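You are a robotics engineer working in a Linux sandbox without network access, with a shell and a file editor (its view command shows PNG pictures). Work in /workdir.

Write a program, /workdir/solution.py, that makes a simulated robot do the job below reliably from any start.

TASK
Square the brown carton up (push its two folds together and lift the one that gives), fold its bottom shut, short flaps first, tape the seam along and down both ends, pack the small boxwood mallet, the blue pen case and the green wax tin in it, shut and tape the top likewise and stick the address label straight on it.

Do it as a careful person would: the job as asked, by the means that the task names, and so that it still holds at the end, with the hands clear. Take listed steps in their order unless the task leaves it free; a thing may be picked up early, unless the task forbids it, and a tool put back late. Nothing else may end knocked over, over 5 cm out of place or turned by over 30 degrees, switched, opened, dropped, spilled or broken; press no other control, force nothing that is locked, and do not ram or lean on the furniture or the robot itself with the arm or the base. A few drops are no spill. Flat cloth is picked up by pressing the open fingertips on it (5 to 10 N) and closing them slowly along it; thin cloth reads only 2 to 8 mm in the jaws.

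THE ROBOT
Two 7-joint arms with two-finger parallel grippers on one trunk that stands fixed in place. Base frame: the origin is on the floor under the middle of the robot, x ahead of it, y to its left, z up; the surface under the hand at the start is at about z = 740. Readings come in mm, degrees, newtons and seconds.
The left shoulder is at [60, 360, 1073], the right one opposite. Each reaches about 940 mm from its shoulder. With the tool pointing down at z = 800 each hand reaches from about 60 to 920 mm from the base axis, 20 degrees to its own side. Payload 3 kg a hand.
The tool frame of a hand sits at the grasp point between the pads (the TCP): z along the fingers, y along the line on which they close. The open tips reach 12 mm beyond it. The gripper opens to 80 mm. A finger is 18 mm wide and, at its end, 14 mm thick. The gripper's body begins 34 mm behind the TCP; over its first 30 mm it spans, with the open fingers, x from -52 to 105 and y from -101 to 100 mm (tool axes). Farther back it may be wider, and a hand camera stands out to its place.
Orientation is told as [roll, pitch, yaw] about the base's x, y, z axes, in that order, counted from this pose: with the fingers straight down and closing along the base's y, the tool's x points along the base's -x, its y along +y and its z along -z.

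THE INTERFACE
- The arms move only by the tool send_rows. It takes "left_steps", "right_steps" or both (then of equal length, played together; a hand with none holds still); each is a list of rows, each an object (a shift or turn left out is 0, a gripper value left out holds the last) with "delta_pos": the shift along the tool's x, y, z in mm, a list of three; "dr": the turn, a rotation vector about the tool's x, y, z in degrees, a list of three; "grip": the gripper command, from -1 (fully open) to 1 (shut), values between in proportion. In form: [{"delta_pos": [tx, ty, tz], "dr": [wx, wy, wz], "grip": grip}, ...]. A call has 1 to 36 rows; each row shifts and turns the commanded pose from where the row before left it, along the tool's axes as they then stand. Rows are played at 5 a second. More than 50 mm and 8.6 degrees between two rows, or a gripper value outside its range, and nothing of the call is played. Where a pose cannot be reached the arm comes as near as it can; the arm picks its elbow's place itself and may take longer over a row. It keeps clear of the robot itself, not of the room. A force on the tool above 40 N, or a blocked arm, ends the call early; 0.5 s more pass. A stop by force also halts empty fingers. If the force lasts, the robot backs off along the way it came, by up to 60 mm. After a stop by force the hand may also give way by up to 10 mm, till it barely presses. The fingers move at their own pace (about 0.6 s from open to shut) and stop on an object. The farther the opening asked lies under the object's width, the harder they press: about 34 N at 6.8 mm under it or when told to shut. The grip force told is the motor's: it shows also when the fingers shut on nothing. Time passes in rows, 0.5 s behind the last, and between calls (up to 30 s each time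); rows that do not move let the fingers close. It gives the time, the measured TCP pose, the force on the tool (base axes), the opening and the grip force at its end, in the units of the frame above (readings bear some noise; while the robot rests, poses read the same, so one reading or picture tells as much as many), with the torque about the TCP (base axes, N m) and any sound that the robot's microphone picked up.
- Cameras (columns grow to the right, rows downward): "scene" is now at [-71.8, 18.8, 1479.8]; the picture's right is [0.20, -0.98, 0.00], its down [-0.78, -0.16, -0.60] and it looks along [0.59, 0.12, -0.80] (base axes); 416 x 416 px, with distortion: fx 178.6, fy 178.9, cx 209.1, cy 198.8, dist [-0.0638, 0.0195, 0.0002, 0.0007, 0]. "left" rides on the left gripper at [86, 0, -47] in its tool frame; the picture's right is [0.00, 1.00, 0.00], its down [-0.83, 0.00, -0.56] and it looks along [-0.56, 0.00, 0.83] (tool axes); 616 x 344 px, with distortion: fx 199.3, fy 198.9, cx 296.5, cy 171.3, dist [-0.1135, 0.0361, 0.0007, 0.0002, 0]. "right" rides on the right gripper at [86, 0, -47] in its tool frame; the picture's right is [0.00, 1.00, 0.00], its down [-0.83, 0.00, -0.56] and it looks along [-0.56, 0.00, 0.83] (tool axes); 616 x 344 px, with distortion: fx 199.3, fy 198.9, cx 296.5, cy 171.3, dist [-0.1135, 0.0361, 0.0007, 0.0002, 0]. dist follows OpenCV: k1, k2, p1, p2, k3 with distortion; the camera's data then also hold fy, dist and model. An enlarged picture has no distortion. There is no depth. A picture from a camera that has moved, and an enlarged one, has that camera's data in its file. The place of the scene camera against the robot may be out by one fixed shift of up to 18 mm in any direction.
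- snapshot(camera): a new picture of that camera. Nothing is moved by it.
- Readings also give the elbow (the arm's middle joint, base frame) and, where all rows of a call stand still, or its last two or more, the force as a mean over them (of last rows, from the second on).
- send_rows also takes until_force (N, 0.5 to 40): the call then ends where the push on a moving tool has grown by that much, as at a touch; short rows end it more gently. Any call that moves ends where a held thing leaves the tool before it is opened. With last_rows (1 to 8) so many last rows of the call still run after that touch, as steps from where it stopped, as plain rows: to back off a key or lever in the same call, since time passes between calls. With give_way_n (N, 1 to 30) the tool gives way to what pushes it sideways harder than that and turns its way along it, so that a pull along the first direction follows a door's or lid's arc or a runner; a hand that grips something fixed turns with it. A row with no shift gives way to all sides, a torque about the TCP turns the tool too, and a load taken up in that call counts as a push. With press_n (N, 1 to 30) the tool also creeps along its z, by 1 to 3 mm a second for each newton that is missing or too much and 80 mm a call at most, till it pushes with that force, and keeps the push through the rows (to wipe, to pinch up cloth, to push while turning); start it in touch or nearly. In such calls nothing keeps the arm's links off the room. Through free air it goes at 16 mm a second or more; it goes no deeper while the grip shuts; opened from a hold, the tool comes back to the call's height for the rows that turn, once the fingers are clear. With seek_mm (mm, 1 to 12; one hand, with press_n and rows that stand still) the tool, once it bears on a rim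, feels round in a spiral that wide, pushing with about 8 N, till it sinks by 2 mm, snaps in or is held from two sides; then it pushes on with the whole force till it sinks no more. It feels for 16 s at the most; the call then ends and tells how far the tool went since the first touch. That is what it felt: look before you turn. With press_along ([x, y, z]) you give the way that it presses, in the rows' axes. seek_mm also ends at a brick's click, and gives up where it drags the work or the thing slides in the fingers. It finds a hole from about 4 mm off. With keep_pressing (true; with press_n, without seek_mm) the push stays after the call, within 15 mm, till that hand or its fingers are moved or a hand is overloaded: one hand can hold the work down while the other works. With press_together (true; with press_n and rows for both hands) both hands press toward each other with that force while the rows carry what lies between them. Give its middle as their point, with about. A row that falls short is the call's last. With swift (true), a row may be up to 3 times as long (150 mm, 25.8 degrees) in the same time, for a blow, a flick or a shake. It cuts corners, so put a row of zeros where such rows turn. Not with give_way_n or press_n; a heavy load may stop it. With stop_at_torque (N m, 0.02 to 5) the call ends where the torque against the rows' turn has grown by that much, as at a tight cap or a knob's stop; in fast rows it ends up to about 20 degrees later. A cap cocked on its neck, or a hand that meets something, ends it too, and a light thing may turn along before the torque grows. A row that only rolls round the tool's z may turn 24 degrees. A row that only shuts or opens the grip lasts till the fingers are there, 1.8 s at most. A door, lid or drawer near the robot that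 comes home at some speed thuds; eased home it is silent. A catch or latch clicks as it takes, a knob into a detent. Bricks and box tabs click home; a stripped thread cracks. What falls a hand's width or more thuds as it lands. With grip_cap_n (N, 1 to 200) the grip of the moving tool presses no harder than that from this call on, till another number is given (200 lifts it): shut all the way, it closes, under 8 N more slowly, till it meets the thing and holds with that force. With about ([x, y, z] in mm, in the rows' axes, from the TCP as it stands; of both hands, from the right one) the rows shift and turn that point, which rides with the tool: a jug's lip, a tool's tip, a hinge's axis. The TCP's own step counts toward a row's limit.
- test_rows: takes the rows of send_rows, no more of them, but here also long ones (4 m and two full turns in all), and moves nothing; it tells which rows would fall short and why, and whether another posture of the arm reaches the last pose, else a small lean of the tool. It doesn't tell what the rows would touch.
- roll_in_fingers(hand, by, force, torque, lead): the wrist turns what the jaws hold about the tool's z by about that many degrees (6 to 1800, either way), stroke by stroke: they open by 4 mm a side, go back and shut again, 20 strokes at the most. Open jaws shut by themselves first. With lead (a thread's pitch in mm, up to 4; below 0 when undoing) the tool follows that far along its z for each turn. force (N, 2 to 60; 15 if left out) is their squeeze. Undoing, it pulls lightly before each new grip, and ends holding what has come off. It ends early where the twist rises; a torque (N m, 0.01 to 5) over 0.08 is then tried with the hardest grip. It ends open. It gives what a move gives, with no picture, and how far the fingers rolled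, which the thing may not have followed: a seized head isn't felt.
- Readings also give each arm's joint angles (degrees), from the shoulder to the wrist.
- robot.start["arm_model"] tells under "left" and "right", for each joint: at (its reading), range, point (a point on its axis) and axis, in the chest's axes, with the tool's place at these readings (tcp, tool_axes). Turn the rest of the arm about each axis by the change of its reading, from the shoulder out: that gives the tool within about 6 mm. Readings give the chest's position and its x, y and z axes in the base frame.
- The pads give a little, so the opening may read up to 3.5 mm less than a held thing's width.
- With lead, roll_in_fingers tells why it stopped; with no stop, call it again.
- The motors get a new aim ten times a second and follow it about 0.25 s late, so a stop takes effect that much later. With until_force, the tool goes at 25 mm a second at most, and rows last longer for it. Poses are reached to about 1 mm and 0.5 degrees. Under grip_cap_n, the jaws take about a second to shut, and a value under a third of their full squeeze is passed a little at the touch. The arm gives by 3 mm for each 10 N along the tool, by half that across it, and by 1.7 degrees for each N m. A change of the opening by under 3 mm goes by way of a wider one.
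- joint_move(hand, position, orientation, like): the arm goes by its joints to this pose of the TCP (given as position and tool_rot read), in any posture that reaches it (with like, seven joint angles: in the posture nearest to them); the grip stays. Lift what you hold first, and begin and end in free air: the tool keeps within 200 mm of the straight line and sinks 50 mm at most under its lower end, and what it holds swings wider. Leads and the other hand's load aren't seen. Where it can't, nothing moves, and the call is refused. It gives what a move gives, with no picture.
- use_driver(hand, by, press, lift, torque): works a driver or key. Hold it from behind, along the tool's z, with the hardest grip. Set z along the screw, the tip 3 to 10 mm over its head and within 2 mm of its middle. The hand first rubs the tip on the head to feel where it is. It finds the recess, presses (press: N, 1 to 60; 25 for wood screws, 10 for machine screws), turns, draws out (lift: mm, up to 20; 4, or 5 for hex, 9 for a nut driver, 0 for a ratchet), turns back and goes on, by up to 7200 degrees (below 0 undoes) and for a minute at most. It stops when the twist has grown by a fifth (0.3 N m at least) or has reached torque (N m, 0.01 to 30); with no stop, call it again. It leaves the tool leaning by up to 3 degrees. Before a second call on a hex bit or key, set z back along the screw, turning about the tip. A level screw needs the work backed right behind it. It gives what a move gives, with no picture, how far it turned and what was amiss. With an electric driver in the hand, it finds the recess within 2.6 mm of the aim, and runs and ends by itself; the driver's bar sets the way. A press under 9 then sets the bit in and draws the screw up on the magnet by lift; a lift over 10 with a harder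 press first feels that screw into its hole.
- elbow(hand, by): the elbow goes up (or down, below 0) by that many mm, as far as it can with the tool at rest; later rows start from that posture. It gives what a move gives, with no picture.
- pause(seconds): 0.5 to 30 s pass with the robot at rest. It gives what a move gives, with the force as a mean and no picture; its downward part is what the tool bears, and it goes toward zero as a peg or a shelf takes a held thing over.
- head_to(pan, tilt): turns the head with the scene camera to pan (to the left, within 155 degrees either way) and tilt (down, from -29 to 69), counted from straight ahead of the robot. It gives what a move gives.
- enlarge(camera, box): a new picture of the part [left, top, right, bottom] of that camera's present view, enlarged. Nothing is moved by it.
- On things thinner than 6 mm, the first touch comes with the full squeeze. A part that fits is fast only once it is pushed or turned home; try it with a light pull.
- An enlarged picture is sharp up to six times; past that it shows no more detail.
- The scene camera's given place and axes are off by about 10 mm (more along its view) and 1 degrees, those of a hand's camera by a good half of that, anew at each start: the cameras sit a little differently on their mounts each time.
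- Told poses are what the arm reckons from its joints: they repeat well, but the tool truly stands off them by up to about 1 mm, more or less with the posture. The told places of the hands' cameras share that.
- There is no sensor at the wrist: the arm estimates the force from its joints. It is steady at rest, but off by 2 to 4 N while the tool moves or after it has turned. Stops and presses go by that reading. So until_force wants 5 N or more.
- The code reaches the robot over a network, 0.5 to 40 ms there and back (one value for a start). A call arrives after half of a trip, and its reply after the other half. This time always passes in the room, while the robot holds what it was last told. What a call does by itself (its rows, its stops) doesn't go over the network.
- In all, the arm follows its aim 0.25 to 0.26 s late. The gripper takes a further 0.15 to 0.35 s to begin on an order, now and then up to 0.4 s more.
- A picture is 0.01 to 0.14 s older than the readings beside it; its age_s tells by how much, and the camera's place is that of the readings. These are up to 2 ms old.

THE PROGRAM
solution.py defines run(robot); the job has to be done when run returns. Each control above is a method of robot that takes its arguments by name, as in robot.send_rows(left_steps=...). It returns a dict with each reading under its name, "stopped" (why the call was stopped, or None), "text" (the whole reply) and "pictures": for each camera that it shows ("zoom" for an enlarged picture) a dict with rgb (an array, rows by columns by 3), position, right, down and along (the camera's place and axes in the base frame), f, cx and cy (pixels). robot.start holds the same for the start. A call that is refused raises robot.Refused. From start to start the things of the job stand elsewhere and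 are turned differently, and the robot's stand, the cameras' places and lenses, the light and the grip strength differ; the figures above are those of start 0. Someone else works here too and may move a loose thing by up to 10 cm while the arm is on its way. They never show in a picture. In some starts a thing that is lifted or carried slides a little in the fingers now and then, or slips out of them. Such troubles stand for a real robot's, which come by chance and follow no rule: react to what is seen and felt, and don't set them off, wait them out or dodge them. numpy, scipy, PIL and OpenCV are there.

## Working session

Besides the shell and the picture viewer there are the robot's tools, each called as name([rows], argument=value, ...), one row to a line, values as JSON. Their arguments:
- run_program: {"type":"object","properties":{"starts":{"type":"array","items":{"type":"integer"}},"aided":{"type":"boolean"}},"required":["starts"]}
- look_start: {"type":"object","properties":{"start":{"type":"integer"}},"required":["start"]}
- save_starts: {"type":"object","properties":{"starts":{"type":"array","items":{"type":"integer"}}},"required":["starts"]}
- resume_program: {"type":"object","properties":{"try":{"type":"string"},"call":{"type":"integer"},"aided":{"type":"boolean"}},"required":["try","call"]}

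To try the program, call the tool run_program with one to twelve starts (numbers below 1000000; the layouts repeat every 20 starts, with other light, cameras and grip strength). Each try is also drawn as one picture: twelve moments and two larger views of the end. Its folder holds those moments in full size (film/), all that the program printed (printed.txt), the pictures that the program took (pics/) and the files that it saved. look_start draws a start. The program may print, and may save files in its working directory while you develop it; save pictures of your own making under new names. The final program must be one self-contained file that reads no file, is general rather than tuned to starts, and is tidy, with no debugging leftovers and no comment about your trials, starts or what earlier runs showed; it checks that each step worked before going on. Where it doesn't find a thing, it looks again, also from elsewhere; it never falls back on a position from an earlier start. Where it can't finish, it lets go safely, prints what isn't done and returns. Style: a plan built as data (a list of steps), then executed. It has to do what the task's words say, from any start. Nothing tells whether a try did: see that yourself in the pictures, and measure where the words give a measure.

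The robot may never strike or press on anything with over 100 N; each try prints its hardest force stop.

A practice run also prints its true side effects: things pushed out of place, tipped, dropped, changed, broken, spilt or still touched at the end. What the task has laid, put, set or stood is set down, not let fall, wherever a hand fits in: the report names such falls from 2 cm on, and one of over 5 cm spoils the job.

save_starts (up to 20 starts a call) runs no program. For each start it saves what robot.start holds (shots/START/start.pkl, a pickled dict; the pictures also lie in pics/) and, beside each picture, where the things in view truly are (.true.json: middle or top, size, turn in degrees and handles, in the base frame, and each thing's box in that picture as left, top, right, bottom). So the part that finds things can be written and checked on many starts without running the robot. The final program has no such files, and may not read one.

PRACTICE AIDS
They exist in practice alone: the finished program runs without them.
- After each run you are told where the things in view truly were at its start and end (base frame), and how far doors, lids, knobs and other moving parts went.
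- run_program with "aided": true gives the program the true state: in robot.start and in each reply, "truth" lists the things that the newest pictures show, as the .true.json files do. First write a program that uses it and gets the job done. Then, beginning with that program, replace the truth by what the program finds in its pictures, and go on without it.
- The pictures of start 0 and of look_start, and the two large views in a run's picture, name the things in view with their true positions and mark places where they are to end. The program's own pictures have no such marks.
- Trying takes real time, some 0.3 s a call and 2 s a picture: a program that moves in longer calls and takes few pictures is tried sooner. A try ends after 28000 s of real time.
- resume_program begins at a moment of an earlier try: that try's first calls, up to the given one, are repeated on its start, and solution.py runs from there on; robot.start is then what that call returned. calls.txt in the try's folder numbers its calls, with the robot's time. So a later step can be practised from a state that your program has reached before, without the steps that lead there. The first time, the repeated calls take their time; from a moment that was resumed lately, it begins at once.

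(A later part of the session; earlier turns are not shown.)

```bash
cd /workdir && cat src/b_room.py src/c_skills.py
```

```text
# ---------------------------------------------------------------- shapes and free room

# A block is (x, y, half length, half width, corner radius, height) in its thing's Place.
SHAPES = {
    "pen case": [(0, 0, 75, 20, 0, 24)],
    "tin": [(0, 0, 28, 28, 28, 24)],
    "mallet": [(-52, 0, 46, 27, 8, 54), (45, 0, 53, 14, 5, 42)],    # x toward the handle
    "feeder": [(26, 0, 59, 60, 0, 76), (0, 0, 57, 38, 0, 76)],      # from the label's middle, x away from its free end
    "gun": [(-88, -17, 66, 11, 0, 46), (35, 10, 53, 53, 53, 60), (70, -40, 84, 23, 0, 60)],
    "open carton": [(0, 0, 124, 89, 0, 190), (0, 0, 122, 155, 0, 165)],
}


def lattice(xs, ys, zs, pitch=15):
    axes = [np.linspace(a, b, 2 + int(abs(b - a) / pitch)) for a, b in (xs, ys, zs)]
    return np.stack(np.meshgrid(*axes), -1).reshape(-1, 3)


HAND = np.vstack([lattice((-20, 20), (-102, 102), (-34, -40)), lattice((-30, 30), (-102, 102), (-60, -95), 25),
                  lattice((-52, -30), (-16, 16), (-44, -82), 25), lattice((75, 110), (-22, 22), (-50, -85), 25),
                  lattice((-45, 45), (-45, 45), (-110, -260), 40)])


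def hand_points(pose):
    finger = lattice((-10, 10), (pose.gap / 2, pose.gap / 2 + 15), (12, -34))
    return pose.p + np.vstack([HAND, finger, finger * (1, -1, 1)]) @ pose.R.T


def outline(name, place):
    """Points all over a thing, at a low height."""
    points = []
    for x, y, a, b, radius, _ in SHAPES[name]:
        a, b = a - 0.2 * radius, b - 0.2 * radius
        points.append(lattice((x - a, x + a), (y - b, y + b), (5, 5))[::2])
    return place.at(np.vstack(points))


def clearance(points, things):
    """The least distance from the points to the things, a dict of Places; below 0 inside one."""
    least = np.inf
    for name, place in things.items():
        local = (points - place.p) @ place.R
        for x, y, a, b, radius, height in SHAPES[name]:
            over = np.abs(local[:, :2] - (x, y)) - (a - radius, b - radius)
            beside = np.linalg.norm(np.maximum(over, 0), axis=1) + np.minimum(over.max(axis=1), 0) - radius
            least = min(least, np.maximum(beside, local[:, 2] - height).min())
    return least


def without(things, *names):
    return {name: place for name, place in things.items() if name not in names}


# ---------------------------------------------------------------- the carton

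HALF_LENGTH, HALF_WIDTH = 122.0, 87.0   # from the middle to the walls' middle planes
CARD, FLAP = 3.5, 85.0
RIM_UPSIDE_DOWN, RIM_UPRIGHT = 187.0, 104.0   # height of the upper long flaps' creases
SHORT_DROP = 4.0                              # the short flaps' creases lie this much lower


def on_flap(out, crease, angle, lean, reach, off=0.0, inside=False):
    """Both fingertips on a flap that is folded inward by angle, reach from its crease."""
    side = -1 if inside else 1
    along, normal = Z * cos(angle) - out * sin(angle), side * (Z * sin(angle) + out * cos(angle))
    R = tool_axes(out, lean)
    contacts = [(reach, R @ vec(-9 * side, 0, 12)), (reach - 18, R @ vec(9 * side, 0, 12)),
                (FLAP, R @ vec(-9 * side, 0, 12 - FLAP + reach))]
    distance, corner = min(contacts, key=lambda contact: normal @ contact[1])
    return Pose(crease + distance * along - corner + (CARD / 2 + off) * normal, R, 60)


def on_long_flap(hand, rim, angle, off=0.0, inside=False):
    out = SIDE[hand] * Y
    lean, reach = (20, 65) if inside else (35, np.interp(angle, [-53, -15, 40], [68, 72, 60]))
    return on_flap(out, HALF_WIDTH * out + rim * Z, angle, lean, reach, off, inside)


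def on_short_flap(hand, rim, angle, off=0.0):
    out = -SIDE[hand] * X
    return on_flap(out, HALF_LENGTH * out + (rim - SHORT_DROP) * Z, angle, 15, 62, off)


def sweep(first, last, step=5.0):
    return np.linspace(first, last, int(np.ceil(abs(last - first) / step)) + 1)


def both(arms, place, way, **options):
    """Moves both hands; way(hand) gives a hand's poses in place."""
    arms.move(*([place(pose) for pose in way(hand)] for hand in HANDS), **options)


def hover(arms, height, **goals):
    """Takes hands over their goals without going below height, and sets their elbows right."""
    ways = {}
    for hand, goal in goals.items():
        begin, end = (pose.plus(Z * max(0, TABLE + height - pose.p[2])) for pose in (arms.aim[hand], goal))
        # The wrist has a stop; it turns by way of the middle of its range.
        middle = 180 - SIDE[hand] * 70
        a, b = (wrap(heading(np.cross(pose.R[:, 1], -Z)) - middle) for pose in (begin, end))
        half = begin.toward(end, 0.5)
        if abs(a - b) > 150:
            half = half._replace(R=tool_axes(rot(Z, middle + (a + b) / 2) @ X))
        ways[hand] = [begin, half, end]
    arms.move(**ways, step=48, turn=8.5)
    for hand in goals:
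        arms.set_elbow(hand)


def spread_long_flaps(arms, box, rim):
    def way(hand):
        def at(angle, off=0.0):
            return on_long_flap(hand, rim, angle, off, inside=True)
        return ([at(0, 14)] + [at(a) for a in sweep(0, -98)] + [at(-98)] * 6
                + [at(a, 4) for a in sweep(-95, -45, 10)] + [at(-45, 4).plus(70 * Z)])

    hover(arms, rim + 125, **{hand: box(way(hand)[0]) for hand in HANDS})
    both(arms, box, way)


def fold_short_flaps(arms, box, rim):
    hover(arms, rim + 125, **{hand: box(on_short_flap(hand, rim, 0, 18)) for hand in HANDS})
    both(arms, box, lambda hand: [on_short_flap(hand, rim, 0, 18)]
         + [on_short_flap(hand, rim, a) for a in sweep(0, 110)])
    arms.wait(15)
    both(arms, box, lambda hand: [on_short_flap(hand, rim, a, 4) for a in sweep(105, 55, 10)]
         + [on_short_flap(hand, rim, 55, 4).plus(70 * Z)])


def fold_long_flaps(arms, box, rim):
    def halfway(hand):
        beside = on_long_flap(hand, rim, -53, 15)
        return [box(pose) for pose in [beside.plus(33 * SIDE[hand] * Y), beside]
                + [on_long_flap(hand, rim, a) for a in sweep(-53, 45)]]

    on_shorts = box(Pose(vec(0, 30, rim - 6), tool_axes(Y), 80))
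    hover(arms, rim + 110, left=on_shorts, right=halfway("right")[0])
    arms.move(on_shorts.plus(50 * Z), halfway("right")[0])
    arms.move(on_shorts, halfway("right")[1], step=8)
    arms.go("right", halfway("right")[2:])
    arms.go("left", box(Pose(vec(0, 45, rim + 90), tool_axes(Y), 60)), step=15)
    hover(arms, rim + 110, left=halfway("left")[0])
    arms.go("left", halfway("left"))
    both(arms, box, lambda hand: [on_long_flap(hand, rim, a) for a in sweep(50, 92)])
    arms.wait(10)
    both(arms, box, lambda hand: [on_long_flap(hand, rim, a, 4) for a in sweep(85, 40)]
         + [on_long_flap(hand, rim, 40, 4).plus(60 * Z)])


# ---------------------------------------------------------------- the tape gun

# The gun's frame as it lies: x toward its head, y toward the side of its roll.
GUN_GRIP = Pose(vec(-42, -17, 31), tool_axes(-X, -10))
ROLLER, ROLLER_RADIUS = vec(141.5, -50.5, 29), 12.0


def holding_gun(x, z, pitch):
    """The hand that has the roller at (x, z) over the seam, the gun's head pitched down by pitch."""
    head = rot(Y, pitch) @ X
    axes = np.column_stack([head, np.cross(-Y, head), -Y])
    return Pose(vec(x, 0, z) + axes @ (GUN_GRIP.p - ROLLER), axes @ GUN_GRIP.R)


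def take_gun(arms, gun):
    grip = gun(GUN_GRIP)
    hover(arms, 300, right=grip.with_gap(52))
    arms.go("right", grip.plus(40 * Z))
    arms.go("right", grip, step=15)
    arms.grip("right", 0)
    arms.shift("right", 20 * Z, step=5)
    arms.shift("right", 270 * Z)


def put_gun_back(arms, gun):
    grip = gun(GUN_GRIP)
    arms.go("right", grip.plus(290 * Z))
    arms.go("right", grip.plus(15 * Z))
    arms.go("right", grip, step=4)
    arms.grip("right", 52)
    arms.shift("right", 200 * Z)


def press_flaps(arms, box, rim):
    """The left hand holds both long flaps shut, one fingertip on each."""
    R = tool_axes(-X, 25)

    def at(angle):
        tip = vec(-75, 0, rim + 57 * cos(angle) + CARD / 2 * sin(angle))
        return box(Pose(tip - R @ vec(9, 0, 12), R, min(80, 2 * (HALF_WIDTH - 57 * sin(angle)))))

    hover(arms, rim + 110, left=at(55))
    arms.go("left", [at(55).plus(25 * Z)] + [at(a) for a in sweep(55, 96, 4)], dwell=3)


def feel_for_top(arms, at):
    """Lowers the roller, at(z), step by step; returns the z at which it first touches."""
    z = 6.0
    arms.go("right", at(z), step=5, dwell=3)
    free = arms.force("right")[2]
    while z > -12:
        z -= 1.5
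        arms.go("right", at(z), dwell=2)
        push = arms.force("right")[2] - free
        if push > 2.5:
            return z + 0.22 * push
    raise Failed("the roller does not meet the flaps")


def run_tape(arms, box, rim):
    wall, top = HALF_LENGTH + CARD / 2 + ROLLER_RADIUS, rim + CARD / 2 + ROLLER_RADIUS
    longer = 0.0

    def gun(x, z, pitch):
        return box(holding_gun(x - longer * cos(pitch), z + longer * sin(pitch), pitch))

    press_flaps(arms, box, rim)
    arms.go("right", [gun(wall + 14, rim - 20, 80).plus(-130 * Y), gun(wall + 14, rim - 45, 80)])
    arms.go("right", gun(wall - 7, rim - 45, 80), step=3, dwell=3)
    arms.go("right", gun(wall - 7, rim - 5, 80), step=6, dwell=1)
    arms.go("right", [gun(wall - 8, rim + 4, 78), gun(wall - 13, rim + 10, 75), gun(120, top + 4, 70)], step=4, turn=1.5)
    longer = feel_for_top(arms, lambda z: gun(119, top + z, 70)) / sin(70)
    arms.go("right", gun(66, top - 1.3, 70), step=6, dwell=1)

    R = tool_axes(Y, 35)
    hold = box(Pose(vec(20, 62, rim + CARD / 2) - R @ vec(9, 0, 12), R, 80))
    arms.shift("left", vec(-10, 0, 30), step=10)
    arms.shift("left", vec(-20, 20, 50))
    arms.swing("left", hold.plus(vec(-70, 60, 70)))
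    arms.go("left", [hold.plus(vec(-70, 60, 60)), hold.plus(vec(0, 15, 15))])
    arms.go("left", [hold.plus(5 * Z), hold.plus(-7 * Z)], step=5, dwell=1)

    arms.go("right", [gun(x, top - np.interp(x, [-60, 66], [2.5, 1.3]), np.interp(x, [-100, 66], [41, 70]))
                      for x in sweep(60, -120, 9)], dwell=1)
    arms.go("right", [gun(-wall - 2, rim + 9, 41), gun(-wall - 5, rim - 4, 41)], step=4, dwell=2)
    arms.go("right", gun(-wall + 5, rim - 6, 41), step=3, dwell=2)
    arms.go("right", gun(-wall + 5, rim - 47, 41), step=5, dwell=2)
    arms.heard.clear()
    for pitch in range(46, 80, 5):
        blade = max(0, 27 * sin(pitch) - 11 * cos(pitch) - ROLLER_RADIUS)
        arms.go("right", gun(-wall + 5 - blade, rim - 47, pitch), turn=1.5, dwell=2)
        if "snap" in arms.heard:
            break
    arms.shift("right", -30 * X, step=4)


def turn_over(arms, box, goal):
    """Squeezes the long walls between the fingertips of both hands and rolls the carton over."""
    def squeeze(hand, height, lean, camera_up, off=-3.5):
        out = SIDE[hand] * Y
        R = tool_axes(-out, -lean) if camera_up else tool_axes(out, lean)
        edge = R @ vec(9 if camera_up else -9, 0, 12)
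        return Pose((HALF_WIDTH + CARD / 2 + off) * out + height * Z - edge, R, 80)

    def rolled(hand, angle):
        level = squeeze(hand, 230, 90, True)
        return level._replace(R=rot(Y, -angle) @ level.R)

    hover(arms, 260, **{hand: box(squeeze(hand, 110, 50, True, 40)) for hand in HANDS})
    both(arms, box, lambda hand: [squeeze(hand, 110, 50, True, 15)])
    both(arms, box, lambda hand: [squeeze(hand, 110, 50, True)], step=3, dwell=2)
    both(arms, box, lambda hand: [squeeze(hand, 130, 50, True)], step=6)
    both(arms, box, lambda hand: [squeeze(hand, 130 + 2.5 * (a - 50), a, True) for a in sweep(50, 90, 4)])
    both(arms, box, lambda hand: [rolled(hand, a) for a in sweep(0, 180, 6)])
    both(arms, goal, lambda hand: [rolled(hand, 180)], step=10, turn=2)
    both(arms, goal, lambda hand: [squeeze(hand, 112 + (a - 30) / 0.6, a, False) for a in sweep(90, 30, 4)])
    both(arms, goal, lambda hand: [squeeze(hand, 95, 30, False)], step=3, dwell=2)
    both(arms, goal, lambda hand: [squeeze(hand, 97, 30, False, 25)], step=8)
    both(arms, goal, lambda hand: [squeeze(hand, 230, 30, False, 30)])
```

```bash
cd /workdir && cat src/d_pack.py dev/dbg.py dev/mk dev/out
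```

```text
# ---------------------------------------------------------------- packing

# hold: the hand in the thing's Place; turns: turns of that Place that leave the thing alike;
# laid: the hand in the carton's Place as it lets go. The hand fits in only along the carton,
# so the pen case goes in crosswise with the tin on it, and the mallet head first beside them.
Item = namedtuple("Item", "width hold turns slides laid")
ITEMS = {
    "pen case": Item(40, Pose(vec(0, 0, 20), tool_axes(X, -23), 66), (0, 180), (0, -25, 25, -45, 45, -62, 62),
                     Pose(vec(0, 8, 38), tool_axes(Y, -23))),
    "tin": Item(56, Pose(vec(0, 0, 20), tool_axes(X, -5), 80), range(0, 360, 20), (0,),
                Pose(vec(0, -14, 53), tool_axes(Y, -9))),
    "mallet": Item(24, Pose(vec(25, 0, 25)+rot(X,22)@vec(0,0,3.5), rot(X,22)@tool_axes(X, 6), 44), (0,), (0, 20),
                   Pose(vec(15, 42, 77), rot(X, 20) @ tool_axes(X, -14))),
}


def feel(arms, hand, pose, push, above=4.0, below=10.0):
    """Lowers the hand toward pose step by step till it pushes; returns how far over pose that was."""
    arms.go(hand, pose.plus(above * Z), step=10, dwell=3)
    free = arms.force(hand)[2]
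    for height in np.arange(above - 1.5, -below, -1.5):
        arms.go(hand, pose.plus(height * Z), dwell=2)
        if arms.force(hand)[2] - free > push:
            return height
    raise Failed("the fingers meet nothing")


def best_pose(arms, hand, poses, things, room=8):
    """Of the poses within reach, the one with most room round the hand; None if there is none."""
    model = arms.model[hand]
    rated = [(min(clearance(hand_points(pose), things), 30), pose) for pose in poses]
    rated = [(free, model.margin(model.posture(pose), [pose]), pose) for free, pose in rated if free >= room]
    rated = [(free + min(margin, 40) / 4, pose) for free, margin, pose in rated if margin > 6]
    return max(rated, key=lambda entry: entry[0])[1] if rated else None


def best_hold(arms, name, place, things, room=8):
    item = ITEMS[name]
    return best_pose(arms, "left", [place.moved(yaw=turn)(item.hold) for turn in item.turns], without(things, name), room)


def drag(arms, hand, touch, place, goal):
    """Presses the fingertips on a thing at touch and slides it from place to goal."""
    hover(arms, 230, **{hand: touch})
    arms.go(hand, touch.plus(30 * Z))
    feel(arms, hand, touch, 5)
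    pressed = place.inside(arms.aim[hand])
    arms.go(hand, [place.toward(goal, share)(pressed) for share in sweep(0, 1, 0.1)], step=8, turn=3)
    arms.shift(hand, 200 * Z)


def set_clear(arms, name, things):
    """Takes a thing wherever it can be reached and sets it down where the hand has room."""
    item, place, others = ITEMS[name], things[name], without(things, name)
    hold = best_pose(arms, "left", [place.moved(x=x, yaw=turn)(item.hold._replace(R=tool_axes(X, lean)))
                                    for x in item.slides for turn in item.turns for lean in (0, -20, -40)], others, room=4)
    moves = sorted(((x, y, turn) for x in range(-200, 201, 20) for y in range(-200, 201, 20) for turn in range(-60, 61, 20)),
                   key=np.linalg.norm)
    for move in moves if hold else ():
        goal = place.moved(*move)
        laid = goal(place.inside(hold))
        if clearance(outline(name, goal), others) > 12 and best_pose(arms, "left", [laid], others, 12) \
                and best_hold(arms, name, goal, things, 18):
            take(arms, name, hold)
            arms.go("left", [laid.with_gap(0).plus(z * Z) for z in (120, 15)], step=20)
            arms.go("left", laid.with_gap(0), step=4)
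            arms.grip("left", hold.gap)
            arms.shift("left", 200 * Z)
            return
    raise Failed(f"there is no room to take the {name}")


def take(arms, name, hold):
    way = [arms.model["left"].outward(hold.plus(-back * hold.R[:, 2])) for back in (220, 130, 80, 40)]
    hover(arms, 220, left=way[0])
    arms.go("left", way)
    arms.go("left", hold, step=10)
    arms.grip("left", 0)
    arms.go("left", way[-1].with_gap(0), step=8)
    arms.go("left", [pose.with_gap(0) for pose in way[::-1]], step=25)


def lay_in(arms, name, box):
    item = ITEMS[name]
    laid = box(item.laid)
    hover(arms, 280, left=laid)
    arms.set_elbow("left", 45)
    arms.go("left", laid.plus(90 * Z), step=20)
    arms.go("left", laid.plus(40 * Z), step=10)
    arms.go("left", laid.plus(15 * Z), step=5)
    arms.try_move(laid, step=3, until_force=7)
    szoom(arms,box.at((0,0,100)))
    arms.grip("left", item.width + 14)
    arms.shift("left", 30 * Z, step=10)
    arms.shift("left", 200 * Z)


# ======== DEV ONLY
import builtins, json
def log(*a):
    with open('log.txt','a') as f: builtins.print(*a,file=f)
_call=Arms.call
def T(arms): return {t['name'].replace('brown carton ',''):t for t in arms.now.get('truth',[])}
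def I(v): return str(np.round(v).astype(int).tolist()).replace(' ','')
def call(self,name,**k):
    import inspect
    r=_call(self,name,**k); self.n=getattr(self,'n',0)+1
    with open('replies.jsonl','a') as f: f.write(json.dumps({'call':name,**{k:v for k,v in r.items() if k not in('pictures','text')},'tail':r['text'].split('head pan, tilt')[-1]},default=str)+'\n')
    if name in('snapshot','enlarge'): return r
    fn=[f.function for f in inspect.stack(0)[1:] if f.function not in('_send','try_move','move','go','shift','grip','both','wait','call')][0]
    l=self.now; t=T(self); s=f"{self.n} {fn[:12]} t{l['clock']:.0f}"
    for h in HANDS:
        if h+'_steps' in k or k.get('hand')==h: s+=f" {h[0]}{I(l[h+'_position'])} F{I(l[h+'_wrist_force'])} g{l[h+'_finger_gap']:.0f}"
        elif np.linalg.norm(l[h+'_wrist_force'])>6: s+=f" {h[0]}F{I(l[h+'_wrist_force'])}"
        q=np.array(l[h+'_joint angles']); m=self.model[h]
        if (h+'_steps' in k and np.minimum(q-m.range[:,0],m.range[:,1]-q).min()<4) or k.get('hand')==h: s+=' q'+I(q)
    old=getattr(self,'seen',{}); new={}
    if 'brown carton' in t: c=t['brown carton']; new['C']=f"{I(c['centre'])}y{c['yaw']:.0f}t{c['tilt']:.0f}"
    for n in sorted(t):
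        if 'now' in t[n] and n not in('back wall','right wall'): new[''.join(w[0] for w in n.split()[:2])]=f":{t[n]['now']:.0f}"
    s+=''.join(f' {a}{b}' for a,b in new.items() if old.get(a)!=b); self.seen={**old,**new}
    tail=[x for x in r['text'].split('head pan, tilt')[-1].split('\n')[1:] if not x.startswith('stops so far')]
    log(s,' / '.join(tail)[:200])
    return r
Arms.call=call
_init=Arms.__init__
def init(self,robot):
    if 'arm_model' not in robot.start: robot.start['arm_model']=ARM_MODEL
    _init(self,robot)
Arms.__init__=init
def truth(arms,cam='scene'): arms.call('snapshot',camera=cam); return T(arms)
def true_box(arms):
    t=truth(arms); c=t['brown carton']; yaw=wrap(c['yaw'],180)
    if 'inside' in t: return Place(*t['inside']['top'][:2],yaw)
    p=Place(*c['centre'][:2],c['yaw']).moved(y=-86.6 if c['centre'][2]<830 else 86.6); return Place(p.x,p.y,yaw)
def _proj(c,P):
    P=np.atleast_2d(P)-c['position']; x=P@c['right']/(P@c['along']); y=P@c['down']/(P@c['along'])
    if 'dist' in c:
        k1,k2,p1,p2,k3=c['dist']; r2=x*x+y*y; g=1+k1*r2+k2*r2*r2
        x,y=x*g,y*g
    return np.c_[c['cx']+c['f']*x,c['cy']+c.get('fy',c['f'])*y]
def szoom(arms,P,half=45):
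    if not hasattr(arms,'sc'): arms.sc=arms.call('snapshot',camera='scene')['pictures']['scene']
    x,y=_proj(arms.sc,vec(*P))[0]
    return arms.call('enlarge',camera='scene',box=[int(x-half),int(y-half),int(x+half),int(y+half)])
def true_things(arms,cam='scene'):
    t=truth(arms,cam); out={}
    for k,n,d in(('pen case','blue pen case',0),('tin','green wax tin',0),('mallet','small boxwood mallet',90),('feeder','address label',90),('gun','blue tape gun',0)):
        if n in t: out[k]=Place(*t[n]['centre'][:2],t[n]['yaw']+d)
    return out
def show(arms,cam='scene'):
    t=truth(arms,cam)
    log('   ',*[f"{n.split()[-1]}{I(v['centre'])}y{v['yaw']:.0f}t{v['tilt']:.0f}" for n,v in t.items() if 'tilt' in v])
def cam_pose(target,along,dist,down):
    a=unit(along); r=unit(np.cross(down,a)); d=np.cross(a,r)
    R=Rotation.from_matrix(np.c_[r,d,a]@np.c_[vec(0,1,0),vec(-.829,0,-.559),vec(-.559,0,.829)].T).as_matrix()
    return Pose(vec(*target)-a*dist-R@vec(86,0,-47),R)
def hzoom(arms,h,k=2,at=(300,172)):
    w,hh=308/k,172/k
    return arms.call('enlarge',camera=h,box=[int(at[0]-w),int(at[1]-hh),int(at[0]+w),int(at[1]+hh)])
#!/bin/bash
cd /workdir; cat src/*.py > solution.py
if [ -n "$1" ]; then
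python3 -c "
import pickle;print('ARM_MODEL=',pickle.load(open('shots/0/start.pkl','rb'))['arm_model'])" >> solution.py
cat dev/dbg.py >> solution.py; cat "$@" >> solution.py; fi
python3 -m py_compile solution.py
#!/bin/bash
cd /workdir; date; R=$(dev/last); sed "s/\.0\b//g" $R/log.txt | cut -c1-${2:-220}; tail -1 $R/calls.txt; ls $R/pics/*zoom.png >/dev/null 2>&1 && python3 dev/montage.py view/m.png ${1:-3} 1 $R/pics/*zoom.png
```

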